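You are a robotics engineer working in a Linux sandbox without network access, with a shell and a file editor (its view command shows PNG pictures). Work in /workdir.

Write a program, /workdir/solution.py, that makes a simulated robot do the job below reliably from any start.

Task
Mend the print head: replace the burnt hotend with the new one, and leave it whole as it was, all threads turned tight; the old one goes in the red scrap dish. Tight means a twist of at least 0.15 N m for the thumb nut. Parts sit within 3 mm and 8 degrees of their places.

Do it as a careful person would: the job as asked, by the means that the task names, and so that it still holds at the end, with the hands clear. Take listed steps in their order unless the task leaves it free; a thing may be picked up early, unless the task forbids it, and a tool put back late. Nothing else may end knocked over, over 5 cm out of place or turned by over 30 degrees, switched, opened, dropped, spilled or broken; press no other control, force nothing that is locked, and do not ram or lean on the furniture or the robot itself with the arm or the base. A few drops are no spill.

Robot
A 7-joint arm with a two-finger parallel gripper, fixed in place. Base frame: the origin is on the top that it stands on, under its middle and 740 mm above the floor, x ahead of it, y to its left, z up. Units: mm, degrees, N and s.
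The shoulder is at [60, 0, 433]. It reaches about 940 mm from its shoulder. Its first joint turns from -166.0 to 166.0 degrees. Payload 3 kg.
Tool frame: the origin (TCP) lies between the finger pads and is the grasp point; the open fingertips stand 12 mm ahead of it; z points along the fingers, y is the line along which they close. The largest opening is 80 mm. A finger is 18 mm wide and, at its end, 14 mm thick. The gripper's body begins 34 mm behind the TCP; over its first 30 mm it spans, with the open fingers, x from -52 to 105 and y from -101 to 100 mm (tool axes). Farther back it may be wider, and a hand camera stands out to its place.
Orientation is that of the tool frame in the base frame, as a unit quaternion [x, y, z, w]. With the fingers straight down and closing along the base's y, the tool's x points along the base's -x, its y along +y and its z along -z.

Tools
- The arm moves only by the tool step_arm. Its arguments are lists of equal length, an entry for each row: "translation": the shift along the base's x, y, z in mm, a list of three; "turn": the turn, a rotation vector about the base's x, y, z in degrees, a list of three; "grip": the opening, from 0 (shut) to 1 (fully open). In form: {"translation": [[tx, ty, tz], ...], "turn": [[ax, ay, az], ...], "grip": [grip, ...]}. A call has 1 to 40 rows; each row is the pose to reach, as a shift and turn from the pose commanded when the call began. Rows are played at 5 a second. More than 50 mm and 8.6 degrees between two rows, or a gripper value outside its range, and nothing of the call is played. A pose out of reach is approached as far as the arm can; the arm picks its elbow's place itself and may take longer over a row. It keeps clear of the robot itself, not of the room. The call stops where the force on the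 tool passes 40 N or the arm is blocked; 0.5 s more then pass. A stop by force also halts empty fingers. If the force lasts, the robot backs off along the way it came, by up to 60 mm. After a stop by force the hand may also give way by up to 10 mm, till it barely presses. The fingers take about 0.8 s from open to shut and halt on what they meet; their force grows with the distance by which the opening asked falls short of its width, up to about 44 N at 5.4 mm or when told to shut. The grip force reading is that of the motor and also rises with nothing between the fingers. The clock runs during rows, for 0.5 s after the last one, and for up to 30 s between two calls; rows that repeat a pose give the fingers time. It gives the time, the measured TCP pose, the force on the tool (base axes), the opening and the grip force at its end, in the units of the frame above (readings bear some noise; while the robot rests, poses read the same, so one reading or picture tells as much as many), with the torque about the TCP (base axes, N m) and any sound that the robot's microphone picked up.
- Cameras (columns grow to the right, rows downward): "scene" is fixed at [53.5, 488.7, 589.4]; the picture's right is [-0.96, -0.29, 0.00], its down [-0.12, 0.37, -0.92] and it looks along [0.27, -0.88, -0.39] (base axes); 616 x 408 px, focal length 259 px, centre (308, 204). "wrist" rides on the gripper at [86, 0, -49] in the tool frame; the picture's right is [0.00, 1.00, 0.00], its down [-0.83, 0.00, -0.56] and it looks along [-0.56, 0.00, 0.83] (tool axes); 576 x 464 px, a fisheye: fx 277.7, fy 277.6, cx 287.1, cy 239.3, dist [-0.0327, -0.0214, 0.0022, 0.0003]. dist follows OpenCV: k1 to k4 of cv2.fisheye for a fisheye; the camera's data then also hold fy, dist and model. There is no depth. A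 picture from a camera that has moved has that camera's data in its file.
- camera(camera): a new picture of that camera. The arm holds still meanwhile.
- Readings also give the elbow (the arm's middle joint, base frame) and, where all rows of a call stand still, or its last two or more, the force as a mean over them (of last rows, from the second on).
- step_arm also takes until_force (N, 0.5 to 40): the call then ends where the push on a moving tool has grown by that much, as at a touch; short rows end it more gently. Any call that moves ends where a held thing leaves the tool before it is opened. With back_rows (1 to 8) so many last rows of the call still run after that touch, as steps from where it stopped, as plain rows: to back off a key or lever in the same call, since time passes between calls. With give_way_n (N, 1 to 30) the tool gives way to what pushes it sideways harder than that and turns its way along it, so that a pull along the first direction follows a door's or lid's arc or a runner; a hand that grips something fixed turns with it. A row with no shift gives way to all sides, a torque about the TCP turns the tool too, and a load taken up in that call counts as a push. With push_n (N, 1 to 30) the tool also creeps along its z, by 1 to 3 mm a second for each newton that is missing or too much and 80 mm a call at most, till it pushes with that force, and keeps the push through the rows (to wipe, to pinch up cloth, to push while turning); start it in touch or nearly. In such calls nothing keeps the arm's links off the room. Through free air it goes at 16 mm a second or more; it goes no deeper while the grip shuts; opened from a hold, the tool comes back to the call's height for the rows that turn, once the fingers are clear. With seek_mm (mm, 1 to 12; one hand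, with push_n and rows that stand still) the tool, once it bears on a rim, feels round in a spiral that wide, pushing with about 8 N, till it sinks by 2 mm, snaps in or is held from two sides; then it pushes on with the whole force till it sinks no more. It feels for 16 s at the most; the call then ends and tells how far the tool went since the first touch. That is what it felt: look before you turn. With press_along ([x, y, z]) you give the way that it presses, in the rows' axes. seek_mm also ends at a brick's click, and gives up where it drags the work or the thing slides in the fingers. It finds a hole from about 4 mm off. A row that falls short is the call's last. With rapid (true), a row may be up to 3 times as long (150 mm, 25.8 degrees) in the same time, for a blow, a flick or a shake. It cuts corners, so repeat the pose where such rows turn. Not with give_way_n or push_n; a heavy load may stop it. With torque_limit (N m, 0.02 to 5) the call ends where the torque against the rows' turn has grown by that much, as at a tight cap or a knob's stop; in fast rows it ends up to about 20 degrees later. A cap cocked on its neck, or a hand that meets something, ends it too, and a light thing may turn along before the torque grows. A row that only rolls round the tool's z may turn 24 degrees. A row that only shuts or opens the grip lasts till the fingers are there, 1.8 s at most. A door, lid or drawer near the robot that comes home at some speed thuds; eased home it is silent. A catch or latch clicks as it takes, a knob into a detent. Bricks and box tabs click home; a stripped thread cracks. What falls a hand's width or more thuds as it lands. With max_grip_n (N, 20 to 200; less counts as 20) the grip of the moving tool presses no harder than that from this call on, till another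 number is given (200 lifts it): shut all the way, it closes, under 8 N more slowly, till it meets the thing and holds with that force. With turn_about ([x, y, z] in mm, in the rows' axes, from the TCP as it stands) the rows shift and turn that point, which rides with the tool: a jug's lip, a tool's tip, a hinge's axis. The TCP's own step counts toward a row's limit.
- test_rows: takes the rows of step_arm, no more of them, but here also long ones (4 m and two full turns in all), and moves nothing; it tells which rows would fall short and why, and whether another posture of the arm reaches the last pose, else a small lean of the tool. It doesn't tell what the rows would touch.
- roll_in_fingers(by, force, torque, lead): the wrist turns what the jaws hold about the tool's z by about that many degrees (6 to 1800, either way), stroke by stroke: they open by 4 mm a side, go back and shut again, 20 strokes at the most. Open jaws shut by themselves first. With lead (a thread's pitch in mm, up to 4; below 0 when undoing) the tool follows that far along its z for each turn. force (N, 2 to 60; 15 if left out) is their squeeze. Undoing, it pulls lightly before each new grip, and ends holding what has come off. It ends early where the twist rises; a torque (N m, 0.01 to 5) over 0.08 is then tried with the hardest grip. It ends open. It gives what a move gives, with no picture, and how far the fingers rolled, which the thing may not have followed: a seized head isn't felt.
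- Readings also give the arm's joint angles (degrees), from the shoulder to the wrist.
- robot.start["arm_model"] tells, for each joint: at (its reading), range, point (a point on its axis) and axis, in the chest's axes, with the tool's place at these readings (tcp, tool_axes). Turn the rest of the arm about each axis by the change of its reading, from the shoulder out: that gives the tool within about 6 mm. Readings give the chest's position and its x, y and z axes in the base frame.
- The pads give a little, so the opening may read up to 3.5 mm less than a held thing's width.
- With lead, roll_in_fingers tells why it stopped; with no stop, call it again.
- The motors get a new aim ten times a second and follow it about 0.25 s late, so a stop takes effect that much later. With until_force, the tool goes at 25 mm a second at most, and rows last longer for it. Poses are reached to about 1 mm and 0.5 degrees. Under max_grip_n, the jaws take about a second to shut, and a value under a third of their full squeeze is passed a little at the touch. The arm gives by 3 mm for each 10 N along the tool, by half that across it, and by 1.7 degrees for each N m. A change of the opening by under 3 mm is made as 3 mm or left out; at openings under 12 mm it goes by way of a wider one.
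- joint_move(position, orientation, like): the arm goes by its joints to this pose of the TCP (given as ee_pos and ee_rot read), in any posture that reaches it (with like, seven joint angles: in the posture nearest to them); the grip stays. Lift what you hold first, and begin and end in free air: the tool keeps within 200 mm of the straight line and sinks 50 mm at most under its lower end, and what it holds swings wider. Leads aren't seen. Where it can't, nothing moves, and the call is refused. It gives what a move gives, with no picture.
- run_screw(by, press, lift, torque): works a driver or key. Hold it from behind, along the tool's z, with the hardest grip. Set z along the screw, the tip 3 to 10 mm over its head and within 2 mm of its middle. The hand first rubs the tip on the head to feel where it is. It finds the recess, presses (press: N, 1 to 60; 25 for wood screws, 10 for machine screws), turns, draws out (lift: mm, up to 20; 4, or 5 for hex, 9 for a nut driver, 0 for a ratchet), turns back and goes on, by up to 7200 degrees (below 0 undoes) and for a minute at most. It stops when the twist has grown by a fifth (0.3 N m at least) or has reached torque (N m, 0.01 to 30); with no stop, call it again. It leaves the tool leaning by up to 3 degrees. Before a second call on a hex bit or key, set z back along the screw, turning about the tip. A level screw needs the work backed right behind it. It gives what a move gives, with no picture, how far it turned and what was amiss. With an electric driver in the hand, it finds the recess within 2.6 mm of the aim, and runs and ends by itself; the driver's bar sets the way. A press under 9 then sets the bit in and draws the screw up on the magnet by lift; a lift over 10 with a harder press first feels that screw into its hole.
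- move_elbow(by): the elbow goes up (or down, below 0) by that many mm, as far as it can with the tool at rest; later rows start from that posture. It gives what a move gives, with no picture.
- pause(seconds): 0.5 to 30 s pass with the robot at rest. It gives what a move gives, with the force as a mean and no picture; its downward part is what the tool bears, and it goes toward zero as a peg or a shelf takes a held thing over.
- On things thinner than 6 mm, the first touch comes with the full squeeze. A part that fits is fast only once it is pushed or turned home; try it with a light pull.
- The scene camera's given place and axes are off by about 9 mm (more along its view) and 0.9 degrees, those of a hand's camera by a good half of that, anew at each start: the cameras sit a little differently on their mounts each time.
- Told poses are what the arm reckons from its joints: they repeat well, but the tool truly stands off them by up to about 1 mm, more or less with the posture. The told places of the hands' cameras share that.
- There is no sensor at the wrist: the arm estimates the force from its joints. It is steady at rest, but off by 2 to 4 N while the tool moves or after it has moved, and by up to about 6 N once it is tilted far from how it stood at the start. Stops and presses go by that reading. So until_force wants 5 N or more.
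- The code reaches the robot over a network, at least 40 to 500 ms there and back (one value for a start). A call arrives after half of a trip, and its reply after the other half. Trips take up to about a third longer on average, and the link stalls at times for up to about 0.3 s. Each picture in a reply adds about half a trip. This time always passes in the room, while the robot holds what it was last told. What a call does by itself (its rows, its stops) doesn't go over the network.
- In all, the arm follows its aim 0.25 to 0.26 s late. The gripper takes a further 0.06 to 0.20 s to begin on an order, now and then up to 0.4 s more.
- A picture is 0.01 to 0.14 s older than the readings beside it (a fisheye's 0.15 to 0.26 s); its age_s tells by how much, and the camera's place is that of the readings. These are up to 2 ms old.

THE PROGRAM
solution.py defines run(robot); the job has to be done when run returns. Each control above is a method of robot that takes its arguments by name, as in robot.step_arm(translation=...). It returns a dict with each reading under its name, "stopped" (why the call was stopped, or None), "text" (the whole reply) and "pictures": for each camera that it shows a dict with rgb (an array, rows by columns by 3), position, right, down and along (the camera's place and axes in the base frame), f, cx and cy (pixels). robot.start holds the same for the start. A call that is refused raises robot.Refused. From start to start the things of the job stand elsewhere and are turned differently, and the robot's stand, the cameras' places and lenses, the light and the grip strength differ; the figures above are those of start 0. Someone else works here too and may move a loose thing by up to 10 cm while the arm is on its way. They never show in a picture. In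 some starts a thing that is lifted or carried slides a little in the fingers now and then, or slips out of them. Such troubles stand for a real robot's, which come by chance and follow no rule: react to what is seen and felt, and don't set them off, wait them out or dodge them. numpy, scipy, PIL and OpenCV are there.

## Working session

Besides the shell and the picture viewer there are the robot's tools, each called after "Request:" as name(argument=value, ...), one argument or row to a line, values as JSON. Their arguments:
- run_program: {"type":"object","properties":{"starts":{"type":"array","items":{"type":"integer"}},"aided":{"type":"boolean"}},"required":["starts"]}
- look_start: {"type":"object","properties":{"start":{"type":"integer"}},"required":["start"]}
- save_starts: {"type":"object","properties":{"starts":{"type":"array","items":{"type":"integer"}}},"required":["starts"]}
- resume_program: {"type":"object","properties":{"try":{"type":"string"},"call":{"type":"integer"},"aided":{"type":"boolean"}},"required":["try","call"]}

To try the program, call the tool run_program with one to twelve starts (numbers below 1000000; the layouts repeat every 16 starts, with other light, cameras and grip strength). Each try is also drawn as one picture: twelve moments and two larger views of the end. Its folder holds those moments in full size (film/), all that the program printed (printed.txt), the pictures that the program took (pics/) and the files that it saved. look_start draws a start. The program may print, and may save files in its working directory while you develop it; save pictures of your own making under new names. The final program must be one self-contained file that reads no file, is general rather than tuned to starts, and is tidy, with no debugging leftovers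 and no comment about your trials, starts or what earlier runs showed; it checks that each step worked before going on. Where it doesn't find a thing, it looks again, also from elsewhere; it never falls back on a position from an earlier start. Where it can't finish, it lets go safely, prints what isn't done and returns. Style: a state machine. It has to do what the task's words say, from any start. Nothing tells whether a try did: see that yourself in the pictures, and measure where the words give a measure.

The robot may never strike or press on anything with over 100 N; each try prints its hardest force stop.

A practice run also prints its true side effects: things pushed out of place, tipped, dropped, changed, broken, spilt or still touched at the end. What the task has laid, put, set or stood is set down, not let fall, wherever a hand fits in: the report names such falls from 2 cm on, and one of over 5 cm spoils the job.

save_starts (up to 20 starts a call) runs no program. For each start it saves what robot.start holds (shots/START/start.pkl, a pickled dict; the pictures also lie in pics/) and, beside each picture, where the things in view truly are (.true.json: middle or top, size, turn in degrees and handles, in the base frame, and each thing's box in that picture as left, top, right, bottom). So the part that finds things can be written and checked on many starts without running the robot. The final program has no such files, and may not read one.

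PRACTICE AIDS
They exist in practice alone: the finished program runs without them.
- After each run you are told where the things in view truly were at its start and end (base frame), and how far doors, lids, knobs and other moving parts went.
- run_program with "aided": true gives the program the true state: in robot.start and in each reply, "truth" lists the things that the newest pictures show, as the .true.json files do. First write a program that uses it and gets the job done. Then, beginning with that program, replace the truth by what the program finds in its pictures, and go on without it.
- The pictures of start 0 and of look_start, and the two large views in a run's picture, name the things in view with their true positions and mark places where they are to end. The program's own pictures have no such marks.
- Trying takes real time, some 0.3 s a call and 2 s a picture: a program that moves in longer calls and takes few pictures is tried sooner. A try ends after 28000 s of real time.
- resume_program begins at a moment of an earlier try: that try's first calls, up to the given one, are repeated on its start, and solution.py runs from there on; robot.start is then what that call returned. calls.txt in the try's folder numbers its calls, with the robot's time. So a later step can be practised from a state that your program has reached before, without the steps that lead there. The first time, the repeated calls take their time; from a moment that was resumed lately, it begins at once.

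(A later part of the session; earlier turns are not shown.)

Request:
run_program(
  starts=[3000,3017,3034,3051,3068,3085,3102,3119,3136,3153,3170,3187],
)

```text
start 3000: the program ran to its end; ended at 807 s after 307 calls; force stops 0; side effects: none; picture: runs/070_start3000/film.png
truly, at the start (base frame, mm): new hotend middle [485.0, 101.0, 11.0], turned -13.0 degrees; hotend clamp middle [600.0, 218.0, 67.0], turned 0.0 degrees; thumb nut middle [620.0, 218.0, 78.0], turned 0.0 degrees; fan duct middle [600.0, 189.0, 55.0], turned 0.0 degrees; burnt hotend middle [600.0, 194.0, 50.0], turned 0.0 degrees; red scrap dish inside top [826.0, 132.0, 4.0], turned 27.0 degrees; leaflet middle [512.0, 406.0, 133.0], turned -6.0 degrees; filament spool middle [10.0, 531.0, 32.0], turned 0.0 degrees
truly, at the end (base frame, mm): new hotend middle [600.0, 194.0, 50.0], turned 0.0 degrees; hotend clamp middle [600.0, 218.0, 67.0], turned 0.0 degrees; thumb nut middle [620.0, 218.0, 78.0], turned 73.0 degrees; fan duct middle [600.0, 189.0, 55.0], turned 0.0 degrees; burnt hotend middle [822.0, 132.0, 15.0], turned -29.0 degrees; red scrap dish inside top [826.0, 132.0, 4.0], turned 27.0 degrees; red scrap dish middle [826.0, 132.0, 14.0], turned 27.0 degrees; leaflet middle [512.0, 406.0, 133.0], turned -6.0 degrees; stepper motor middle [980.0, 57.0, 31.0], turned -10.0 degrees
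Done: the head is whole with the new hotend, and the burnt one is in the dish.

start 3017: the program ran to its end; ended at 817 s after 295 calls; force stops 0; side effects: none; picture: runs/070_start3017/film.png
truly, at the start (base frame, mm): new hotend middle [223.0, 346.0, 11.0], turned 100.0 degrees; hotend clamp middle [450.0, 318.0, 67.0], turned 0.0 degrees; thumb nut middle [470.0, 318.0, 78.0], turned 0.0 degrees; fan duct middle [450.0, 289.0, 55.0], turned 0.0 degrees; burnt hotend middle [450.0, 294.0, 50.0], turned 0.0 degrees; red scrap dish inside top [701.0, 201.0, 4.0], turned -29.0 degrees; leaflet middle [477.0, 593.0, 133.0], turned 3.0 degrees; red scrap dish middle [701.0, 201.0, 14.0], turned -29.0 degrees
truly, at the end (base frame, mm): new hotend middle [450.0, 294.0, 50.0], turned 0.0 degrees; hotend clamp middle [450.0, 318.0, 67.0], turned 0.0 degrees; thumb nut middle [470.0, 318.0, 78.0], turned -65.0 degrees; fan duct middle [450.0, 289.0, 55.0], turned 0.0 degrees; burnt hotend middle [703.0, 204.0, 15.0], turned -14.0 degrees; red scrap dish inside top [702.0, 201.0, 4.0], turned -29.0 degrees; red scrap dish middle [702.0, 201.0, 14.0], turned -29.0 degrees; leaflet middle [477.0, 593.0, 133.0], turned 3.0 degrees; stepper motor middle [830.0, 157.0, 31.0], turned -10.0 degrees
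Done: the head is whole with the new hotend, and the burnt one is in the dish.

start 3034: the program ran to its end; ended at 794 s after 285 calls; force stops 0; side effects: none; picture: runs/070_start3034/film.png
truly, at the start (base frame, mm): new hotend middle [59.0, 417.0, 11.0], turned 114.0 degrees; hotend clamp middle [128.0, 508.0, 67.0], turned 45.0 degrees; thumb nut middle [143.0, 522.0, 78.0], turned 45.0 degrees; fan duct middle [149.0, 487.0, 55.0], turned 45.0 degrees; burnt hotend middle [145.0, 491.0, 50.0], turned 45.0 degrees; red scrap dish inside top [267.0, 583.0, 4.0], turned 59.0 degrees; leaflet middle [-54.0, 608.0, 133.0], turned 48.0 degrees; red scrap dish middle [267.0, 583.0, 14.0], turned 59.0 degrees
truly, at the end (base frame, mm): new hotend middle [145.0, 492.0, 50.0], turned 45.0 degrees; hotend clamp middle [129.0, 508.0, 67.0], turned 45.0 degrees; thumb nut middle [143.0, 522.0, 78.0], turned -20.0 degrees; fan duct middle [149.0, 487.0, 55.0], turned 45.0 degrees; burnt hotend middle [266.0, 585.0, 15.0], turned 30.0 degrees; red scrap dish inside top [267.0, 583.0, 4.0], turned 59.0 degrees; red scrap dish middle [267.0, 583.0, 14.0], turned 59.0 degrees; leaflet middle [-54.0, 608.0, 133.0], turned 48.0 degrees; stepper motor middle [511.0, 663.0, 31.0], turned 35.0 degrees
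Done: the head is whole with the new hotend, and the burnt one is in the dish.

start 3051: the program ran to its end; ended at 899 s after 286 calls; force stops 0; side effects: none; picture: runs/070_start3051/film.png
truly, at the start (base frame, mm): new hotend middle [48.0, 363.0, 11.0], turned 24.0 degrees; hotend clamp middle [128.0, 578.0, 67.0], turned 45.0 degrees; thumb nut middle [143.0, 593.0, 78.0], turned 45.0 degrees; fan duct middle [149.0, 558.0, 55.0], turned 45.0 degrees; burnt hotend middle [145.0, 562.0, 50.0], turned 45.0 degrees; red scrap dish inside top [343.0, 750.0, 4.0], turned 74.0 degrees
truly, at the end (base frame, mm): new hotend middle [145.0, 562.0, 50.0], turned 45.0 degrees; hotend clamp middle [128.0, 579.0, 67.0], turned 45.0 degrees; thumb nut middle [143.0, 593.0, 78.0], turned 28.0 degrees; fan duct middle [149.0, 558.0, 55.0], turned 45.0 degrees; burnt hotend middle [336.0, 729.0, 15.0], turned 0.0 degrees; red scrap dish inside top [343.0, 750.0, 4.0], turned 74.0 degrees; leaflet middle [-59.0, 682.0, 133.0], turned 51.0 degrees; red scrap dish middle [343.0, 750.0, 14.0], turned 74.0 degrees; stepper motor middle [511.0, 733.0, 31.0], turned 35.0 degrees
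thumb nut, park: it has slipped out of the fingers
Done: the head is whole with the new hotend, and the burnt one is in the dish.

start 3068: the program ran to its end; ended at 914 s after 296 calls; force stops 0; side effects: none; picture: runs/070_start3068/film.png
truly, at the start (base frame, mm): new hotend middle [78.0, 435.0, 11.0], turned 170.0 degrees; hotend clamp middle [164.0, 543.0, 67.0], turned 45.0 degrees; thumb nut middle [178.0, 557.0, 78.0], turned 45.0 degrees; fan duct middle [184.0, 523.0, 55.0], turned 45.0 degrees; burnt hotend middle [181.0, 526.0, 50.0], turned 45.0 degrees; red scrap dish inside top [274.0, 789.0, 4.0], turned 55.0 degrees; leaflet middle [-92.0, 624.0, 133.0], turned 36.0 degrees
truly, at the end (base frame, mm): new hotend middle [181.0, 526.0, 50.0], turned 45.0 degrees; hotend clamp middle [164.0, 544.0, 67.0], turned 45.0 degrees; thumb nut middle [178.0, 557.0, 78.0], turned -150.0 degrees; fan duct middle [184.0, 523.0, 55.0], turned 45.0 degrees; burnt hotend middle [262.0, 771.0, 15.0], turned 0.0 degrees; red scrap dish inside top [274.0, 790.0, 4.0], turned 55.0 degrees; leaflet middle [-92.0, 624.0, 133.0], turned 36.0 degrees; red scrap dish middle [274.0, 790.0, 14.0], turned 55.0 degrees; stepper motor middle [546.0, 698.0, 31.0], turned 35.0 degrees
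Done: the head is whole with the new hotend, and the burnt one is in the dish.

start 3085: the program ran to its end; ended at 910 s after 357 calls; force stops 0; side effects: none; picture: runs/070_start3085/film.png
truly, at the start (base frame, mm): new hotend middle [148.0, 611.0, 11.0], turned -123.0 degrees; hotend clamp middle [235.0, 614.0, 67.0], turned 45.0 degrees; thumb nut middle [249.0, 628.0, 78.0], turned 45.0 degrees; fan duct middle [255.0, 593.0, 55.0], turned 45.0 degrees; burnt hotend middle [251.0, 597.0, 50.0], turned 45.0 degrees; red scrap dish inside top [330.0, 750.0, 4.0], turned 74.0 degrees
truly, at the end (base frame, mm): new hotend middle [251.0, 597.0, 50.0], turned 45.0 degrees; hotend clamp middle [234.0, 614.0, 67.0], turned 45.0 degrees; thumb nut middle [249.0, 628.0, 78.0], turned 152.0 degrees; fan duct middle [255.0, 593.0, 55.0], turned 45.0 degrees; burnt hotend middle [323.0, 733.0, 15.0], turned 14.0 degrees; red scrap dish inside top [330.0, 750.0, 4.0], turned 74.0 degrees; red scrap dish middle [330.0, 750.0, 14.0], turned 74.0 degrees; leaflet middle [100.0, 818.0, 133.0], turned 41.0 degrees; stepper motor middle [617.0, 769.0, 31.0], turned 35.0 degrees
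fan duct, lift: it has slipped out of the fingers
new hotend, insert: it has to be taken anew
Done: the head is whole with the new hotend, and the burnt one is in the dish.

start 3102: the program ran to its end; ended at 837 s after 301 calls; force stops 0; side effects: none; picture: runs/070_start3102/film.png
truly, at the start (base frame, mm): new hotend middle [241.0, 370.0, 11.0], turned -80.0 degrees; hotend clamp middle [450.0, 268.0, 67.0], turned 0.0 degrees; thumb nut middle [470.0, 268.0, 78.0], turned 0.0 degrees; fan duct middle [450.0, 239.0, 55.0], turned 0.0 degrees; burnt hotend middle [450.0, 244.0, 50.0], turned 0.0 degrees; red scrap dish inside top [617.0, 252.0, 4.0], turned -17.0 degrees; red scrap dish middle [617.0, 252.0, 14.0], turned -17.0 degrees; stepper motor middle [830.0, 107.0, 31.0], turned -10.0 degrees
truly, at the end (base frame, mm): new hotend middle [450.0, 243.0, 50.0], turned 0.0 degrees; hotend clamp middle [451.0, 268.0, 67.0], turned 1.0 degrees; thumb nut middle [470.0, 268.0, 78.0], turned 159.0 degrees; fan duct middle [450.0, 239.0, 55.0], turned 0.0 degrees; burnt hotend middle [616.0, 254.0, 15.0], turned -15.0 degrees; red scrap dish inside top [617.0, 252.0, 4.0], turned -17.0 degrees; red scrap dish middle [617.0, 252.0, 14.0], turned -17.0 degrees; leaflet middle [514.0, 559.0, 133.0], turned 7.0 degrees; stepper motor middle [830.0, 107.0, 31.0], turned -10.0 degrees
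Done: the head is whole with the new hotend, and the burnt one is in the dish.

start 3119: the program ran to its end; ended at 836 s after 312 calls; force stops 0; side effects: none; picture: runs/070_start3119/film.png
truly, at the start (base frame, mm): new hotend middle [120.0, 507.0, 11.0], turned -162.0 degrees; hotend clamp middle [270.0, 578.0, 67.0], turned 45.0 degrees; thumb nut middle [284.0, 593.0, 78.0], turned 45.0 degrees; fan duct middle [291.0, 558.0, 55.0], turned 45.0 degrees; burnt hotend middle [287.0, 561.0, 50.0], turned 45.0 degrees; red scrap dish inside top [487.0, 704.0, 4.0], turned 27.0 degrees
truly, at the end (base frame, mm): new hotend middle [287.0, 562.0, 50.0], turned 45.0 degrees; hotend clamp middle [270.0, 579.0, 67.0], turned 45.0 degrees; thumb nut middle [284.0, 593.0, 78.0], turned 161.0 degrees; fan duct middle [291.0, 558.0, 55.0], turned 45.0 degrees; burnt hotend middle [473.0, 684.0, 15.0], turned -15.0 degrees; red scrap dish inside top [488.0, 704.0, 4.0], turned 27.0 degrees; red scrap dish middle [488.0, 704.0, 14.0], turned 27.0 degrees; leaflet middle [71.0, 691.0, 133.0], turned 46.0 degrees; stepper motor middle [653.0, 733.0, 31.0], turned 35.0 degrees
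new hotend, insert: it has to be taken anew
Done: the head is whole with the new hotend, and the burnt one is in the dish.

start 3136: the program ran to its end; ended at 831 s after 306 calls; force stops 0; side effects: none; picture: runs/070_start3136/film.png
truly, at the start (base frame, mm): new hotend middle [698.0, 244.0, 11.0], turned 87.0 degrees; hotend clamp middle [600.0, 218.0, 67.0], turned 0.0 degrees; thumb nut middle [620.0, 218.0, 78.0], turned 0.0 degrees; fan duct middle [600.0, 189.0, 55.0], turned 0.0 degrees; burnt hotend middle [600.0, 194.0, 50.0], turned 0.0 degrees; red scrap dish inside top [892.0, 181.0, 4.0], turned 27.0 degrees
truly, at the end (base frame, mm): new hotend middle [600.0, 193.0, 50.0], turned 0.0 degrees; hotend clamp middle [600.0, 218.0, 67.0], turned 0.0 degrees; thumb nut middle [620.0, 218.0, 78.0], turned 113.0 degrees; fan duct middle [600.0, 189.0, 55.0], turned 0.0 degrees; burnt hotend middle [877.0, 171.0, 15.0], turned -64.0 degrees; red scrap dish inside top [892.0, 181.0, 4.0], turned 27.0 degrees; red scrap dish middle [892.0, 181.0, 14.0], turned 27.0 degrees; stepper motor middle [980.0, 57.0, 31.0], turned -10.0 degrees; leaflet middle [679.0, 521.0, 133.0], turned -4.0 degrees
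Done: the head is whole with the new hotend, and the burnt one is in the dish.

start 3153: the program ran to its end; ended at 922 s after 303 calls; force stops 1, the hardest at 40 N; side effects: none; picture: runs/070_start3153/film.png
truly, at the start (base frame, mm): new hotend middle [17.0, 559.0, 11.0], turned -78.0 degrees; hotend clamp middle [164.0, 543.0, 67.0], turned 45.0 degrees; thumb nut middle [178.0, 557.0, 78.0], turned 45.0 degrees; fan duct middle [184.0, 523.0, 55.0], turned 45.0 degrees; burnt hotend middle [181.0, 526.0, 50.0], turned 45.0 degrees; red scrap dish inside top [327.0, 551.0, 4.0], turned 60.0 degrees; red scrap dish middle [327.0, 551.0, 14.0], turned 60.0 degrees
truly, at the end (base frame, mm): new hotend middle [181.0, 526.0, 50.0], turned 45.0 degrees; hotend clamp middle [164.0, 543.0, 67.0], turned 46.0 degrees; thumb nut middle [178.0, 557.0, 78.0], turned -152.0 degrees; fan duct middle [184.0, 523.0, 55.0], turned 45.0 degrees; burnt hotend middle [324.0, 552.0, 15.0], turned 30.0 degrees; red scrap dish inside top [327.0, 552.0, 4.0], turned 60.0 degrees; red scrap dish middle [327.0, 552.0, 14.0], turned 60.0 degrees; stepper motor middle [546.0, 698.0, 31.0], turned 35.0 degrees; leaflet middle [29.0, 830.0, 133.0], turned 46.0 degrees
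Done: the head is whole with the new hotend, and the burnt one is in the dish.

start 3170: the program ran to its end; ended at 898 s after 379 calls; force stops 0; side effects: none; picture: runs/070_start3170/film.png
truly, at the start (base frame, mm): new hotend middle [276.0, 326.0, 11.0], turned 145.0 degrees; hotend clamp middle [550.0, 318.0, 67.0], turned 0.0 degrees; thumb nut middle [570.0, 318.0, 78.0], turned 0.0 degrees; fan duct middle [550.0, 289.0, 55.0], turned 0.0 degrees; burnt hotend middle [550.0, 294.0, 50.0], turned 0.0 degrees; red scrap dish inside top [765.0, 210.0, 4.0], turned 22.0 degrees; leaflet middle [433.0, 548.0, 133.0], turned 11.0 degrees
truly, at the end (base frame, mm): new hotend middle [550.0, 294.0, 50.0], turned 0.0 degrees; hotend clamp middle [551.0, 319.0, 67.0], turned 0.0 degrees; thumb nut middle [570.0, 318.0, 78.0], turned 111.0 degrees; fan duct middle [550.0, 289.0, 55.0], turned 0.0 degrees; burnt hotend middle [763.0, 212.0, 15.0], turned -15.0 degrees; red scrap dish inside top [765.0, 210.0, 4.0], turned 22.0 degrees; red scrap dish middle [765.0, 210.0, 14.0], turned 22.0 degrees; leaflet middle [433.0, 548.0, 133.0], turned 11.0 degrees; stepper motor middle [930.0, 157.0, 31.0], turned -10.0 degrees
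fan duct, insert: it does not go in
Done: the head is whole with the new hotend, and the burnt one is in the dish.

start 3187: the program ran to its end; ended at 849 s after 323 calls; force stops 0; side effects: none; picture: runs/070_start3187/film.png
truly, at the start (base frame, mm): new hotend middle [117.0, 521.0, 11.0], turned -141.0 degrees; hotend clamp middle [164.0, 614.0, 67.0], turned 45.0 degrees; thumb nut middle [178.0, 628.0, 78.0], turned 45.0 degrees; fan duct middle [184.0, 593.0, 55.0], turned 45.0 degrees; burnt hotend middle [181.0, 597.0, 50.0], turned 45.0 degrees; red scrap dish inside top [331.0, 782.0, 4.0], turned 11.0 degrees; leaflet middle [-28.0, 755.0, 133.0], turned 46.0 degrees
truly, at the end (base frame, mm): new hotend middle [181.0, 597.0, 50.0], turned 45.0 degrees; hotend clamp middle [163.0, 614.0, 67.0], turned 45.0 degrees; thumb nut middle [178.0, 628.0, 78.0], turned -156.0 degrees; fan duct middle [184.0, 593.0, 55.0], turned 45.0 degrees; burnt hotend middle [329.0, 769.0, 15.0], turned -15.0 degrees; red scrap dish inside top [331.0, 783.0, 4.0], turned 11.0 degrees; red scrap dish middle [331.0, 783.0, 14.0], turned 11.0 degrees; leaflet middle [-28.0, 755.0, 133.0], turned 46.0 degrees; stepper motor middle [546.0, 769.0, 31.0], turned 35.0 degrees
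new hotend, insert: it has to be taken anew
Done: the head is whole with the new hotend, and the burnt one is in the dish.
```

```bash
cd /workdir/runs; ls 070_start3153; head -5 070_start3153/calls.txt; grep -n -i "force\|stop" 070_start3153/calls.txt | grep -v until_force | head -20; echo; tail -45 070_start3153/calls.txt | cut -c1-220
```

```text
calls.txt
film
film.png
pics
printed.txt
solution.py
1 1.2 s step_arm
2 2.6 s step_arm
3 5.1 s step_arm
4 5.6 s camera
5 9.5 s step_arm

259 835.0 s step_arm
260 838.4 s step_arm
261 838.8 s camera
262 840.9 s test_rows
263 842.4 s step_arm
264 845.8 s step_arm
265 848.2 s step_arm
266 850.4 s step_arm
267 852.0 s step_arm
268 854.8 s step_arm
269 855.3 s camera
270 859.4 s step_arm
271 860.8 s step_arm
272 862.1 s step_arm
273 863.6 s step_arm
274 866.3 s step_arm
275 868.6 s step_arm
276 871.2 s step_arm
277 873.8 s step_arm
278 875.8 s step_arm
279 877.4 s step_arm
280 879.1 s step_arm
281 882.0 s step_arm
282 883.8 s step_arm
283 885.1 s step_arm
284 886.8 s step_arm
285 887.2 s camera
286 888.9 s step_arm
287 892.2 s step_arm
288 893.9 s step_arm
289 894.4 s camera
290 895.9 s test_rows
291 897.2 s step_arm
292 899.2 s step_arm
293 899.7 s camera
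294 901.8 s step_arm
295 905.0 s step_arm
296 906.6 s step_arm
297 907.1 s camera
298 908.8 s step_arm
299 912.1 s step_arm
300 913.8 s step_arm
301 914.3 s camera
302 918.8 s step_arm
303 922.2 s step_arm
```

View /workdir/runs/070_start3153/film.png

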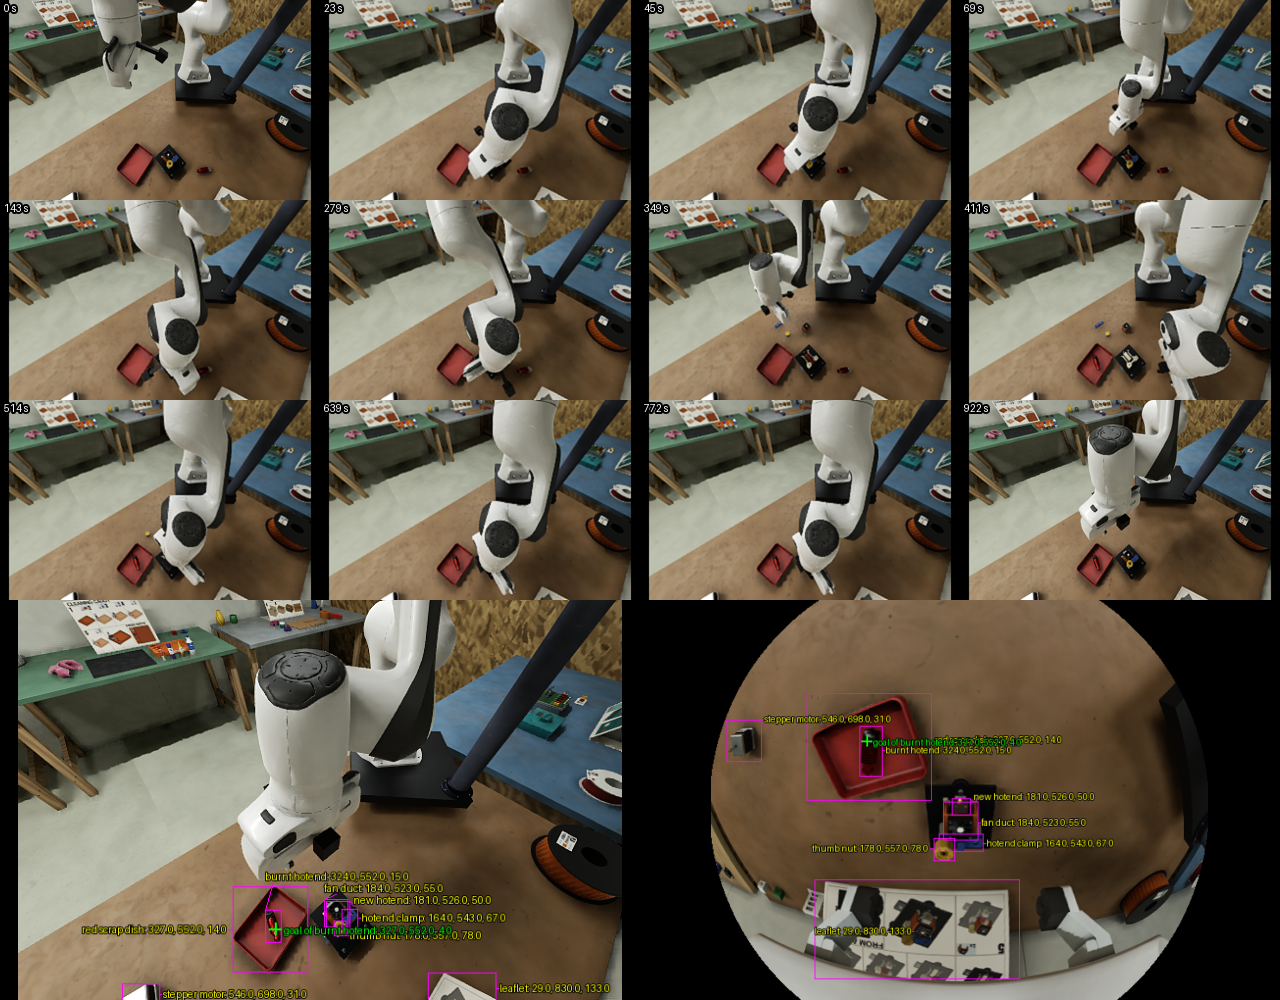

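```bash
cd /workdir; cmp solution.py dev/bak3/final2.py && echo same; cat > solution.py <<'E'
def run(robot):
    print(robot.start["text"])
E
grep -n roll_in runs/070_start3153/calls.txt | tail -6; grep -n roll_in runs/070_start3170/calls.txt | tail -3; cat runs/070_start3170/printed.txt
```

```text
same
229:229 692.8 s roll_in_fingers
232:232 720.1 s roll_in_fingers
235:235 747.3 s roll_in_fingers
238:238 771.5 s roll_in_fingers
241:241 790.9 s roll_in_fingers
243:243 805.9 s roll_in_fingers
238:238 675.4 s roll_in_fingers
241:241 693.1 s roll_in_fingers
243:243 706.5 s roll_in_fingers
fan duct, insert: it does not go in
Done: the head is whole with the new hotend, and the burnt one is in the dish.
```

Request:
resume_program(
  try="070_start3153",
  call=277,
)

```text
start 3153: the program ran to its end; ended at 874 s after 0 calls; force stops 1, the hardest at 40 N; side effects: ph duct is still touched; picture: runs/071_start3153/film.png
truly, at the start (base frame, mm): new hotend middle [17.0, 559.0, 11.0], turned -78.0 degrees; hotend clamp middle [164.0, 543.0, 67.0], turned 45.0 degrees; thumb nut middle [178.0, 557.0, 78.0], turned 45.0 degrees; fan duct middle [184.0, 523.0, 55.0], turned 45.0 degrees; burnt hotend middle [181.0, 526.0, 50.0], turned 45.0 degrees; red scrap dish inside top [327.0, 551.0, 4.0], turned 60.0 degrees; red scrap dish middle [327.0, 551.0, 14.0], turned 60.0 degrees
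truly, at the end (base frame, mm): new hotend middle [181.0, 526.0, 50.0], turned 45.0 degrees; hotend clamp middle [164.0, 543.0, 67.0], turned 46.0 degrees; thumb nut middle [178.0, 557.0, 78.0], turned -152.0 degrees; fan duct middle [184.0, 523.0, 55.0], turned 45.0 degrees; burnt hotend middle [324.0, 552.0, 15.0], turned 30.0 degrees; red scrap dish inside top [327.0, 552.0, 4.0], turned 60.0 degrees; red scrap dish middle [327.0, 552.0, 14.0], turned 60.0 degrees; leaflet middle [29.0, 830.0, 133.0], turned 46.0 degrees; stepper motor middle [546.0, 698.0, 31.0], turned 35.0 degrees
clock: 873.8
ee_pos: [183.9, 522.4, 59.6]
ee_rot: [0.924, -0.383, 0.0, 0.002]
ft_force: [-1.6, -10.8, 18.6]
moment: [0.18, -0.05, -0.04]
width: 40.9
grip_force: 42.7
joint angles: [50.6, 45.1, 21.0, 120.8, -43.0, 21.8, -28.3]
elbow: [213.9, 233.9, 602.0]
joints allow a turn about the tool's z of: [220.0, -190.0]
chest position: [0.0, -0.0, 433.1]
chest axes: [[1.0, 0.0, 0.0001], [0.0, 1.0, 0.0003], [-0.0001, -0.0003, 1.0]]
stops so far: 1, the hardest at 40 N
```

```bash
cd /workdir; cat solution.py | head -5; ls -l dev/bak3/final2.py; ls runs | tail -4
```

```text
def run(robot):
    print(robot.start["text"])
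-rw-r--r-- 1 agent agent 100229 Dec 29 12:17 dev/bak3/final2.py
070_start3153
070_start3170
070_start3187
071_start3153
```

Request:
resume_program(
  try="070_start3153",
  call=276,
)

```text
start 3153: the program ran to its end; ended at 871 s after 0 calls; force stops 1, the hardest at 40 N; side effects: ph duct is still touched; picture: runs/072_start3153/film.png
truly, at the start (base frame, mm): new hotend middle [17.0, 559.0, 11.0], turned -78.0 degrees; hotend clamp middle [164.0, 543.0, 67.0], turned 45.0 degrees; thumb nut middle [178.0, 557.0, 78.0], turned 45.0 degrees; fan duct middle [184.0, 523.0, 55.0], turned 45.0 degrees; burnt hotend middle [181.0, 526.0, 50.0], turned 45.0 degrees; red scrap dish inside top [327.0, 551.0, 4.0], turned 60.0 degrees; red scrap dish middle [327.0, 551.0, 14.0], turned 60.0 degrees
truly, at the end (base frame, mm): new hotend middle [181.0, 526.0, 50.0], turned 45.0 degrees; hotend clamp middle [164.0, 543.0, 67.0], turned 46.0 degrees; thumb nut middle [178.0, 557.0, 78.0], turned -152.0 degrees; fan duct middle [184.0, 523.0, 55.0], turned 45.0 degrees; burnt hotend middle [324.0, 552.0, 15.0], turned 30.0 degrees; red scrap dish inside top [327.0, 552.0, 4.0], turned 60.0 degrees; red scrap dish middle [327.0, 552.0, 14.0], turned 60.0 degrees; leaflet middle [29.0, 830.0, 133.0], turned 46.0 degrees; stepper motor middle [546.0, 698.0, 31.0], turned 35.0 degrees
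clock: 871.2
ee_pos: [183.9, 522.4, 59.6]
ee_rot: [0.923, -0.384, -0.001, 0.002]
ft_force: [0.3, -0.8, -4.5]
moment: [0.34, -0.13, -0.04]
width: 40.9
grip_force: 42.7
joint angles: [50.6, 45.1, 21.0, 120.9, -43.0, 21.7, -28.2]
elbow: [213.9, 233.9, 602.0]
joints allow a turn about the tool's z of: [220.0, -190.0]
chest position: [0.0, 0.1, 433.1]
chest axes: [[1.0, 0.0, 0.0], [0.0, 1.0, -0.0001], [0.0, 0.0001, 1.0]]
stops so far: 1, the hardest at 40 N
```

Request:
resume_program(
  try="070_start3153",
  call=243,
)

```text
start 3153: the program ran to its end; ended at 806 s after 0 calls; force stops 1, the hardest at 40 N; side effects: none; picture: runs/073_start3153/film.png
truly, at the start (base frame, mm): new hotend middle [17.0, 559.0, 11.0], turned -78.0 degrees; hotend clamp middle [164.0, 543.0, 67.0], turned 45.0 degrees; thumb nut middle [178.0, 557.0, 78.0], turned 45.0 degrees; fan duct middle [184.0, 523.0, 55.0], turned 45.0 degrees; burnt hotend middle [181.0, 526.0, 50.0], turned 45.0 degrees; red scrap dish inside top [327.0, 551.0, 4.0], turned 60.0 degrees; red scrap dish middle [327.0, 551.0, 14.0], turned 60.0 degrees
truly, at the end (base frame, mm): new hotend middle [181.0, 526.0, 50.0], turned 45.0 degrees; hotend clamp middle [164.0, 543.0, 67.0], turned 46.0 degrees; thumb nut middle [178.0, 557.0, 78.0], turned -152.0 degrees; fan duct middle [195.0, 371.0, 21.0], turned 45.0 degrees; burnt hotend middle [324.0, 552.0, 15.0], turned 30.0 degrees; red scrap dish inside top [327.0, 552.0, 4.0], turned 60.0 degrees; red scrap dish middle [327.0, 552.0, 14.0], turned 60.0 degrees; leaflet middle [29.0, 830.0, 133.0], turned 46.0 degrees; stepper motor middle [546.0, 698.0, 31.0], turned 35.0 degrees
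clock: 805.9
ee_pos: [176.5, 557.0, 93.0]
ee_rot: [0.996, 0.088, -0.001, 0.0]
ft_force: [0.7, -0.8, 0.4]
mean force: [0.77, -0.75, 0.32]
moment: [0.21, 0.13, 0.0]
width: 36.8
grip_force: 0.0
joint angles: [42.6, 46.8, 32.6, 116.0, -48.5, 31.6, -80.0]
elbow: [235.0, 221.0, 599.0]
chest position: [0.0, 0.1, 433.1]
chest axes: [[1.0, 0.0, 0.0], [0.0, 1.0, 0.0], [0.0, 0.0, 1.0]]
stops so far: 1, the hardest at 40 N
fingers rolled: 17.0
strokes: 2
stopped: the twist at the wrist rose to the torque asked for
```

```bash
cd /workdir; awk '{printf "%s:%s:%s  ", $1,$2,substr($4,1,4)} NR%12==0{print ""}' runs/070_start3153/calls.txt | head -22
```

```text
1:1.2:step  2:2.6:step  3:5.1:step  4:5.6:came  5:9.5:step  6:10.0:came  7:12.4:step  8:12.8:came  9:16.0:step  10:17.7:step  11:18.2:came  12:19.8:step  
13:22.9:step  14:24.5:step  15:24.9:came  16:26.6:step  17:29.6:step  18:31.2:step  19:31.8:came  20:35.4:step  21:38.4:step  22:38.9:came  23:45.2:step  24:48.0:step  
25:49.8:step  26:52.2:step  27:52.6:came  28:55.2:step  29:57.5:step  30:59.1:step  31:60.2:test  32:60.8:test  33:63.6:step  34:64.1:came  35:66.2:step  36:68.8:step  
37:72.5:step  38:74.1:step  39:76.1:step  40:77.7:step  41:79.9:step  42:81.4:step  43:83.2:step  44:85.8:step  45:86.2:came  46:90.6:step  47:142.9:roll  48:147.9:step  
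49:149.7:step  50:202.4:roll  51:207.4:step  52:209.2:step  53:261.6:roll  54:266.6:step  55:268.3:step  56:278.7:roll  57:280.7:step  58:282.9:step  59:284.3:step  60:285.3:test  
61:285.7:test  62:286.2:test  63:286.7:test  64:287.1:test  65:287.6:test  66:288.1:test  67:288.6:test  68:289.0:test  69:289.5:test  70:289.9:test  71:290.4:test  72:290.9:test  
73:295.9:step  74:297.4:step  75:298.0:came  76:302.2:step  77:304.8:step  78:307.9:step  79:309.4:step  80:311.4:step  81:313.0:step  82:316.5:step  83:318.7:step  84:320.1:step  
85:322.8:step  86:323.2:came  87:325.7:step  88:328.0:step  89:329.4:step  90:330.6:test  91:331.1:test  92:335.1:step  93:335.5:came  94:337.8:step  95:340.4:step  96:344.0:step  
97:345.6:step  98:347.6:step  99:349.4:step  100:353.0:step  101:356.0:step  102:357.6:step  103:359.9:step  104:362.3:step  105:364.7:step  106:366.2:step  107:368.0:test  108:368.6:test  
109:371.6:step  110:372.1:came  111:375.2:step  112:377.7:step  113:381.3:step  114:382.9:step  115:384.9:step  116:386.8:step  117:387.3:test  118:388.9:step  119:390.5:step  120:391.1:came  
121:393.3:step  122:393.8:test  123:396.7:step  124:397.2:came  125:402.4:test  126:407.2:step  127:411.0:step  128:411.4:came  129:417.6:test  130:418.9:step  131:420.7:step  132:423.8:step  
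133:426.2:step  134:428.4:step  135:430.0:step  136:434.5:step  137:435.0:came  138:439.7:step  139:441.0:step  140:443.2:step  141:445.1:step  142:448.0:step  143:450.8:step  144:452.5:step  
145:454.9:step  146:456.4:step  147:458.2:step  148:461.2:step  149:463.0:step  150:464.8:step  151:465.3:came  152:466.9:step  153:470.3:step  154:472.0:step  155:472.5:came  156:477.6:step  
157:478.1:test  158:479.5:step  159:481.9:step  160:482.4:came  161:488.6:test  162:490.2:step  163:493.9:step  164:494.4:came  165:499.0:test  166:500.9:step  167:504.0:step  168:506.4:step  
169:508.8:step  170:510.4:step  171:514.4:step  172:514.9:came  173:517.0:step  174:518.4:step  175:521.2:step  176:522.6:step  177:523.9:step  178:525.3:step  179:526.7:step  180:529.5:step  
181:531.9:step  182:533.4:step  183:535.4:step  184:537.6:step  185:539.6:step  186:543.2:step  187:544.9:step  188:545.4:came  189:547.0:step  190:550.4:step  191:552.0:step  192:552.5:came  
193:554.8:step  194:555.3:test  195:556.7:step  196:558.7:step  197:559.2:came  198:564.1:test  199:565.5:step  200:569.2:step  201:569.6:came  202:574.8:test  203:576.1:step  204:577.9:step  
205:581.3:step  206:584.0:step  207:586.4:step  208:588.0:step  209:591.2:step  210:591.6:came  211:594.2:step  212:595.5:step  213:596.9:step  214:598.3:step  215:600.6:step  216:601.9:step  
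217:606.3:step  218:608.3:step  219:609.8:step  220:611.4:step  221:616.3:step  222:618.5:step  223:639.0:roll  224:644.0:step  225:645.8:step  226:665.9:roll  227:670.9:step  228:672.7:step  
229:692.8:roll  230:697.9:step  231:699.7:step  232:720.1:roll  233:725.1:step  234:726.9:step  235:747.3:roll  236:752.3:step  237:754.0:step  238:771.5:roll  239:776.5:step  240:778.2:step  
241:790.9:roll  242:792.5:step  243:805.9:roll  244:808.6:step  245:810.5:step  246:813.0:step  247:814.7:step  248:815.3:came  249:816.9:step  250:820.3:step  251:821.9:step  252:822.4:came  
253:825.6:step  254:826.2:test  255:827.6:step  256:829.6:step  257:830.1:came  258:831.8:test  259:835.0:step  260:838.4:step  261:838.8:came  262:840.9:test  263:842.4:step  264:845.8:step  
```

Request:
resume_program(
  try="070_start3153",
  call=120,
)

```text
start 3153: the program ran to its end; ended at 392 s after 0 calls; force stops 1, the hardest at 40 N; side effects: none; picture: runs/074_start3153/film.png
truly, at the start (base frame, mm): new hotend middle [17.0, 559.0, 11.0], turned -78.0 degrees; hotend clamp middle [164.0, 543.0, 67.0], turned 45.0 degrees; thumb nut middle [178.0, 557.0, 78.0], turned 45.0 degrees; fan duct middle [184.0, 523.0, 55.0], turned 45.0 degrees; burnt hotend middle [181.0, 526.0, 50.0], turned 45.0 degrees; red scrap dish inside top [327.0, 551.0, 4.0], turned 60.0 degrees; red scrap dish middle [327.0, 551.0, 14.0], turned 60.0 degrees
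truly, at the end (base frame, mm): new hotend middle [17.0, 559.0, 11.0], turned -78.0 degrees; hotend clamp middle [351.0, 356.0, 9.0], turned 45.0 degrees; thumb nut middle [293.0, 412.0, 10.0], turned 150.0 degrees; fan duct middle [195.0, 371.0, 21.0], turned 45.0 degrees; burnt hotend middle [324.0, 552.0, 15.0], turned 30.0 degrees; red scrap dish inside top [327.0, 552.0, 4.0], turned 60.0 degrees; red scrap dish middle [327.0, 552.0, 14.0], turned 60.0 degrees; stepper motor middle [546.0, 698.0, 31.0], turned 35.0 degrees; leaflet middle [29.0, 830.0, 133.0], turned 46.0 degrees
taken
```

Request:
resume_program(
  try="070_start3153",
  call=46,
)

```text
start 3153: the program ran to its end; ended at 91 s after 0 calls; force stops 0; side effects: none; picture: runs/075_start3153/film.png
truly, at the start (base frame, mm): new hotend middle [17.0, 559.0, 11.0], turned -78.0 degrees; hotend clamp middle [164.0, 543.0, 67.0], turned 45.0 degrees; thumb nut middle [178.0, 557.0, 78.0], turned 45.0 degrees; fan duct middle [184.0, 523.0, 55.0], turned 45.0 degrees; burnt hotend middle [181.0, 526.0, 50.0], turned 45.0 degrees; red scrap dish inside top [327.0, 551.0, 4.0], turned 60.0 degrees; red scrap dish middle [327.0, 551.0, 14.0], turned 60.0 degrees
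truly, at the end (base frame, mm): new hotend middle [17.0, 559.0, 11.0], turned -78.0 degrees; hotend clamp middle [164.0, 543.0, 67.0], turned 45.0 degrees; thumb nut middle [178.0, 557.0, 78.0], turned 45.0 degrees; fan duct middle [195.0, 371.0, 21.0], turned 45.0 degrees; burnt hotend middle [181.0, 526.0, 50.0], turned 45.0 degrees; red scrap dish inside top [327.0, 551.0, 4.0], turned 60.0 degrees; red scrap dish middle [327.0, 551.0, 14.0], turned 60.0 degrees; leaflet middle [29.0, 830.0, 133.0], turned 46.0 degrees; stepper motor middle [546.0, 698.0, 31.0], turned 35.0 degrees
clock: 90.6
ee_pos: [177.2, 557.0, 92.3]
ee_rot: [-0.288, 0.958, 0.0, 0.0]
ft_force: [0.5, -0.1, -0.2]
moment: [0.15, -0.08, -0.17]
width: 39.9
grip_force: 0.0
joint angles: [90.3, 40.0, -10.6, 118.8, 17.8, 22.8, 32.2]
elbow: [73.9, 264.9, 623.0]
joints allow a turn about the tool's z of: [110.0, -290.0]
chest position: [0.0, 0.1, 433.1]
chest axes: [[1.0, 0.0, 0.0], [0.0, 1.0, 0.0], [0.0, 0.0, 1.0]]
```

Request:
resume_program(
  try="070_start3153",
  call=56,
)

```text
start 3153: the program ran to its end; ended at 279 s after 0 calls; force stops 0; side effects: ph nut is still touched; picture: runs/076_start3153/film.png
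truly, at the start (base frame, mm): new hotend middle [17.0, 559.0, 11.0], turned -78.0 degrees; hotend clamp middle [164.0, 543.0, 67.0], turned 45.0 degrees; thumb nut middle [178.0, 557.0, 78.0], turned 45.0 degrees; fan duct middle [184.0, 523.0, 55.0], turned 45.0 degrees; burnt hotend middle [181.0, 526.0, 50.0], turned 45.0 degrees; red scrap dish inside top [327.0, 551.0, 4.0], turned 60.0 degrees; red scrap dish middle [327.0, 551.0, 14.0], turned 60.0 degrees
truly, at the end (base frame, mm): new hotend middle [17.0, 559.0, 11.0], turned -78.0 degrees; hotend clamp middle [164.0, 543.0, 67.0], turned 45.0 degrees; thumb nut middle [178.0, 557.0, 88.0], turned -43.0 degrees; fan duct middle [195.0, 371.0, 21.0], turned 45.0 degrees; burnt hotend middle [181.0, 526.0, 50.0], turned 45.0 degrees; red scrap dish inside top [327.0, 551.0, 4.0], turned 60.0 degrees; red scrap dish middle [327.0, 551.0, 14.0], turned 60.0 degrees; leaflet middle [29.0, 830.0, 133.0], turned 46.0 degrees; stepper motor middle [546.0, 698.0, 31.0], turned 35.0 degrees
clock: 278.7
ee_pos: [177.0, 557.3, 101.0]
ee_rot: [0.477, 0.879, 0.001, 0.0]
ft_force: [-0.7, -0.4, -0.3]
moment: [0.0, -0.05, -0.09]
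width: 22.8
grip_force: 42.9
joint angles: [28.3, 55.5, 48.1, 114.6, -65.0, 42.5, -184.9]
elbow: [287.9, 191.9, 567.0]
chest position: [0.0, 0.1, 433.1]
chest axes: [[1.0, 0.0, 0.0], [0.0, 1.0, 0.0], [0.0, 0.0, 1.0]]
fingers rolled: -270.0
strokes: 2
stopped: it has come off its thread and is still held
```

Request:
resume_program(
  try="070_start3153",
  call=79,
)

```text
start 3153: the program ran to its end; ended at 310 s after 0 calls; force stops 0; side effects: none; picture: runs/077_start3153/film.png
truly, at the start (base frame, mm): new hotend middle [17.0, 559.0, 11.0], turned -78.0 degrees; hotend clamp middle [164.0, 543.0, 67.0], turned 45.0 degrees; thumb nut middle [178.0, 557.0, 78.0], turned 45.0 degrees; fan duct middle [184.0, 523.0, 55.0], turned 45.0 degrees; burnt hotend middle [181.0, 526.0, 50.0], turned 45.0 degrees; red scrap dish inside top [327.0, 551.0, 4.0], turned 60.0 degrees; red scrap dish middle [327.0, 551.0, 14.0], turned 60.0 degrees
truly, at the end (base frame, mm): new hotend middle [17.0, 559.0, 11.0], turned -78.0 degrees; hotend clamp middle [164.0, 543.0, 67.0], turned 45.0 degrees; thumb nut middle [293.0, 414.0, 10.0], turned 149.0 degrees; fan duct middle [195.0, 371.0, 21.0], turned 45.0 degrees; burnt hotend middle [181.0, 526.0, 50.0], turned 45.0 degrees; red scrap dish inside top [327.0, 551.0, 4.0], turned 60.0 degrees; red scrap dish middle [327.0, 551.0, 14.0], turned 60.0 degrees; stepper motor middle [546.0, 698.0, 31.0], turned 35.0 degrees
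clock: 310.0
ee_pos: [293.1, 413.2, 22.7]
ee_rot: [0.923, -0.384, 0.0, 0.0]
ft_force: [-0.3, -1.6, 0.3]
mean force: [-0.3, -1.47, 0.35]
moment: [0.17, -0.17, 0.0]
width: 34.6
grip_force: 0.0
joint angles: [41.3, 45.2, 11.0, 128.6, -49.5, 10.2, -36.8]
elbow: [261.0, 198.0, 598.0]
joints allow a turn about the tool's z of: [240.0, -180.0]
chest position: [0.0, 0.1, 433.1]
chest axes: [[1.0, 0.0, 0.0], [0.0, 1.0, 0.0], [0.0, 0.0, 1.0]]
```

Request:
resume_program(
  try="070_start3153",
  call=97,
)

```text
start 3153: the program ran to its end; ended at 346 s after 0 calls; force stops 0; side effects: none; picture: runs/078_start3153/film.png
truly, at the start (base frame, mm): new hotend middle [17.0, 559.0, 11.0], turned -78.0 degrees; hotend clamp middle [164.0, 543.0, 67.0], turned 45.0 degrees; thumb nut middle [178.0, 557.0, 78.0], turned 45.0 degrees; fan duct middle [184.0, 523.0, 55.0], turned 45.0 degrees; burnt hotend middle [181.0, 526.0, 50.0], turned 45.0 degrees; red scrap dish inside top [327.0, 551.0, 4.0], turned 60.0 degrees; red scrap dish middle [327.0, 551.0, 14.0], turned 60.0 degrees
truly, at the end (base frame, mm): new hotend middle [17.0, 559.0, 11.0], turned -78.0 degrees; hotend clamp middle [351.0, 357.0, 9.0], turned 45.0 degrees; thumb nut middle [293.0, 414.0, 10.0], turned 149.0 degrees; fan duct middle [195.0, 371.0, 21.0], turned 45.0 degrees; burnt hotend middle [180.0, 526.0, 50.0], turned 45.0 degrees; red scrap dish inside top [327.0, 551.0, 4.0], turned 60.0 degrees; red scrap dish middle [327.0, 551.0, 14.0], turned 60.0 degrees; stepper motor middle [546.0, 698.0, 31.0], turned 35.0 degrees
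clock: 346.1
ee_pos: [351.1, 357.7, 14.8]
ee_rot: [-0.384, 0.923, -0.001, 0.0]
ft_force: [-0.3, -0.2, 0.9]
mean force: [-0.35, -0.19, 0.91]
moment: [0.17, 0.07, -0.05]
width: 27.3
grip_force: 0.0
joint angles: [45.2, 44.3, 1.3, 133.3, -23.0, 2.7, 24.0]
elbow: [256.0, 200.0, 602.0]
joints allow a turn about the tool's z of: [160.0, -270.0]
chest position: [0.0, 0.1, 433.1]
chest axes: [[1.0, 0.0, 0.0], [0.0, 1.0, 0.0], [0.0, 0.0, 1.0]]
```

Request:
resume_program(
  try="070_start3153",
  call=105,
)

```text
start 3153: the program ran to its end; ended at 365 s after 0 calls; force stops 0; side effects: ph burnt is still touched; picture: runs/079_start3153/film.png
truly, at the start (base frame, mm): new hotend middle [17.0, 559.0, 11.0], turned -78.0 degrees; hotend clamp middle [164.0, 543.0, 67.0], turned 45.0 degrees; thumb nut middle [178.0, 557.0, 78.0], turned 45.0 degrees; fan duct middle [184.0, 523.0, 55.0], turned 45.0 degrees; burnt hotend middle [181.0, 526.0, 50.0], turned 45.0 degrees; red scrap dish inside top [327.0, 551.0, 4.0], turned 60.0 degrees; red scrap dish middle [327.0, 551.0, 14.0], turned 60.0 degrees
truly, at the end (base frame, mm): new hotend middle [17.0, 559.0, 11.0], turned -78.0 degrees; hotend clamp middle [351.0, 357.0, 9.0], turned 45.0 degrees; thumb nut middle [293.0, 414.0, 10.0], turned 149.0 degrees; fan duct middle [195.0, 371.0, 21.0], turned 45.0 degrees; burnt hotend middle [181.0, 527.0, 71.0], turned 45.0 degrees; red scrap dish inside top [327.0, 551.0, 4.0], turned 60.0 degrees; red scrap dish middle [327.0, 551.0, 14.0], turned 60.0 degrees; leaflet middle [29.0, 830.0, 133.0], turned 46.0 degrees; stepper motor middle [546.0, 698.0, 31.0], turned 35.0 degrees
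clock: 365.1
ee_pos: [178.9, 528.6, 73.3]
ee_rot: [0.923, -0.384, 0.0, 0.0]
ft_force: [-0.3, -0.8, -2.2]
moment: [0.15, -0.25, -0.12]
width: 20.6
grip_force: 42.9
joint angles: [48.8, 44.0, 23.7, 120.9, -43.9, 23.8, -27.0]
elbow: [214.9, 227.9, 608.0]
joints allow a turn about the tool's z of: [220.0, -190.0]
chest position: [0.0, 0.1, 433.1]
chest axes: [[1.0, 0.0, 0.0], [0.0, 1.0, 0.0], [0.0, 0.0, 1.0]]
```

Request:
resume_program(
  try="070_start3153",
  call=113,
)

```text
start 3153: the program ran to its end; ended at 382 s after 0 calls; force stops 0; side effects: ph burnt is still touched; picture: runs/080_start3153/film.png
truly, at the start (base frame, mm): new hotend middle [17.0, 559.0, 11.0], turned -78.0 degrees; hotend clamp middle [164.0, 543.0, 67.0], turned 45.0 degrees; thumb nut middle [178.0, 557.0, 78.0], turned 45.0 degrees; fan duct middle [184.0, 523.0, 55.0], turned 45.0 degrees; burnt hotend middle [181.0, 526.0, 50.0], turned 45.0 degrees; red scrap dish inside top [327.0, 551.0, 4.0], turned 60.0 degrees; red scrap dish middle [327.0, 551.0, 14.0], turned 60.0 degrees
truly, at the end (base frame, mm): new hotend middle [17.0, 559.0, 11.0], turned -78.0 degrees; thumb nut middle [293.0, 414.0, 10.0], turned 149.0 degrees; burnt hotend middle [325.0, 552.0, 15.0], turned 30.0 degrees; red scrap dish inside top [327.0, 551.0, 4.0], turned 60.0 degrees; red scrap dish middle [327.0, 551.0, 14.0], turned 60.0 degrees; stepper motor middle [546.0, 698.0, 31.0], turned 35.0 degrees; leaflet middle [29.0, 830.0, 133.0], turned 46.0 degrees
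clock: 381.5
ee_pos: [322.9, 554.4, 17.7]
ee_rot: [0.867, -0.498, 0.0, -0.003]
ft_force: [-0.2, -0.5, -0.2]
moment: [-0.07, -0.14, -0.02]
width: 20.6
grip_force: 42.9
joint angles: [43.5, 57.8, 19.4, 101.5, -38.1, 27.0, -31.3]
elbow: [264.9, 232.9, 536.0]
joints allow a turn about the tool's z of: [210.0, -190.0]
chest position: [0.0, 0.1, 433.1]
chest axes: [[1.0, 0.0, 0.0], [0.0, 1.0, 0.0], [0.0, 0.0, 1.0]]
stopped in row 12: the force on the tool changed by as much as was asked; the commanded pose now lies on the row's line, as far along as the tool got
```

Request:
resume_program(
  try="070_start3153",
  call=114,
)

```text
start 3153: the program ran to its end; ended at 383 s after 0 calls; force stops 0; side effects: none; picture: runs/081_start3153/film.png
truly, at the start (base frame, mm): new hotend middle [17.0, 559.0, 11.0], turned -78.0 degrees; hotend clamp middle [164.0, 543.0, 67.0], turned 45.0 degrees; thumb nut middle [178.0, 557.0, 78.0], turned 45.0 degrees; fan duct middle [184.0, 523.0, 55.0], turned 45.0 degrees; burnt hotend middle [181.0, 526.0, 50.0], turned 45.0 degrees; red scrap dish inside top [327.0, 551.0, 4.0], turned 60.0 degrees; red scrap dish middle [327.0, 551.0, 14.0], turned 60.0 degrees
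truly, at the end (base frame, mm): new hotend middle [17.0, 559.0, 11.0], turned -78.0 degrees; thumb nut middle [293.0, 414.0, 10.0], turned 149.0 degrees; burnt hotend middle [325.0, 552.0, 15.0], turned 31.0 degrees; red scrap dish inside top [327.0, 551.0, 4.0], turned 60.0 degrees; red scrap dish middle [327.0, 551.0, 14.0], turned 60.0 degrees; stepper motor middle [546.0, 698.0, 31.0], turned 35.0 degrees; leaflet middle [29.0, 830.0, 133.0], turned 46.0 degrees
clock: 383.1
ee_pos: [322.9, 554.4, 17.7]
ee_rot: [0.867, -0.498, -0.001, -0.002]
ft_force: [0.0, -0.5, -0.3]
mean force: [-0.03, -0.59, -0.3]
moment: [-0.06, -0.15, -0.03]
width: 32.5
grip_force: 0.0
joint angles: [43.5, 57.8, 19.4, 101.5, -38.1, 27.0, -31.3]
elbow: [265.0, 233.0, 536.0]
joints allow a turn about the tool's z of: [210.0, -190.0]
chest position: [0.0, 0.1, 433.1]
chest axes: [[1.0, 0.0, 0.0], [0.0, 1.0, 0.0], [0.0, 0.0, 1.0]]
```

Request:
resume_program(
  try="070_start3153",
  call=116,
)

```text
start 3153: the program ran to its end; ended at 387 s after 0 calls; force stops 0; side effects: none; picture: runs/082_start3153/film.png
truly, at the start (base frame, mm): new hotend middle [17.0, 559.0, 11.0], turned -78.0 degrees; hotend clamp middle [164.0, 543.0, 67.0], turned 45.0 degrees; thumb nut middle [178.0, 557.0, 78.0], turned 45.0 degrees; fan duct middle [184.0, 523.0, 55.0], turned 45.0 degrees; burnt hotend middle [181.0, 526.0, 50.0], turned 45.0 degrees; red scrap dish inside top [327.0, 551.0, 4.0], turned 60.0 degrees; red scrap dish middle [327.0, 551.0, 14.0], turned 60.0 degrees
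truly, at the end (base frame, mm): new hotend middle [17.0, 559.0, 11.0], turned -78.0 degrees; thumb nut middle [293.0, 414.0, 10.0], turned 149.0 degrees; fan duct middle [195.0, 371.0, 21.0], turned 45.0 degrees; burnt hotend middle [325.0, 552.0, 15.0], turned 31.0 degrees; red scrap dish inside top [327.0, 551.0, 4.0], turned 60.0 degrees; red scrap dish middle [327.0, 551.0, 14.0], turned 60.0 degrees; stepper motor middle [546.0, 698.0, 31.0], turned 35.0 degrees; leaflet middle [29.0, 830.0, 133.0], turned 46.0 degrees
clock: 387.1
ee_pos: [323.3, 553.9, 47.4]
ee_rot: [0.867, -0.499, -0.001, -0.002]
ft_force: [0.1, -1.0, -0.7]
mean force: [0.03, -0.99, -0.73]
moment: [0.15, -0.03, -0.01]
width: 80.1
grip_force: 0.0
joint angles: [42.1, 53.7, 21.1, 104.3, -37.1, 28.7, -31.9]
elbow: [263.0, 223.0, 558.0]
joints allow a turn about the tool's z of: [210.0, -190.0]
chest position: [0.0, 0.1, 433.1]
chest axes: [[1.0, 0.0, 0.0], [0.0, 1.0, 0.0], [0.0, 0.0, 1.0]]
```

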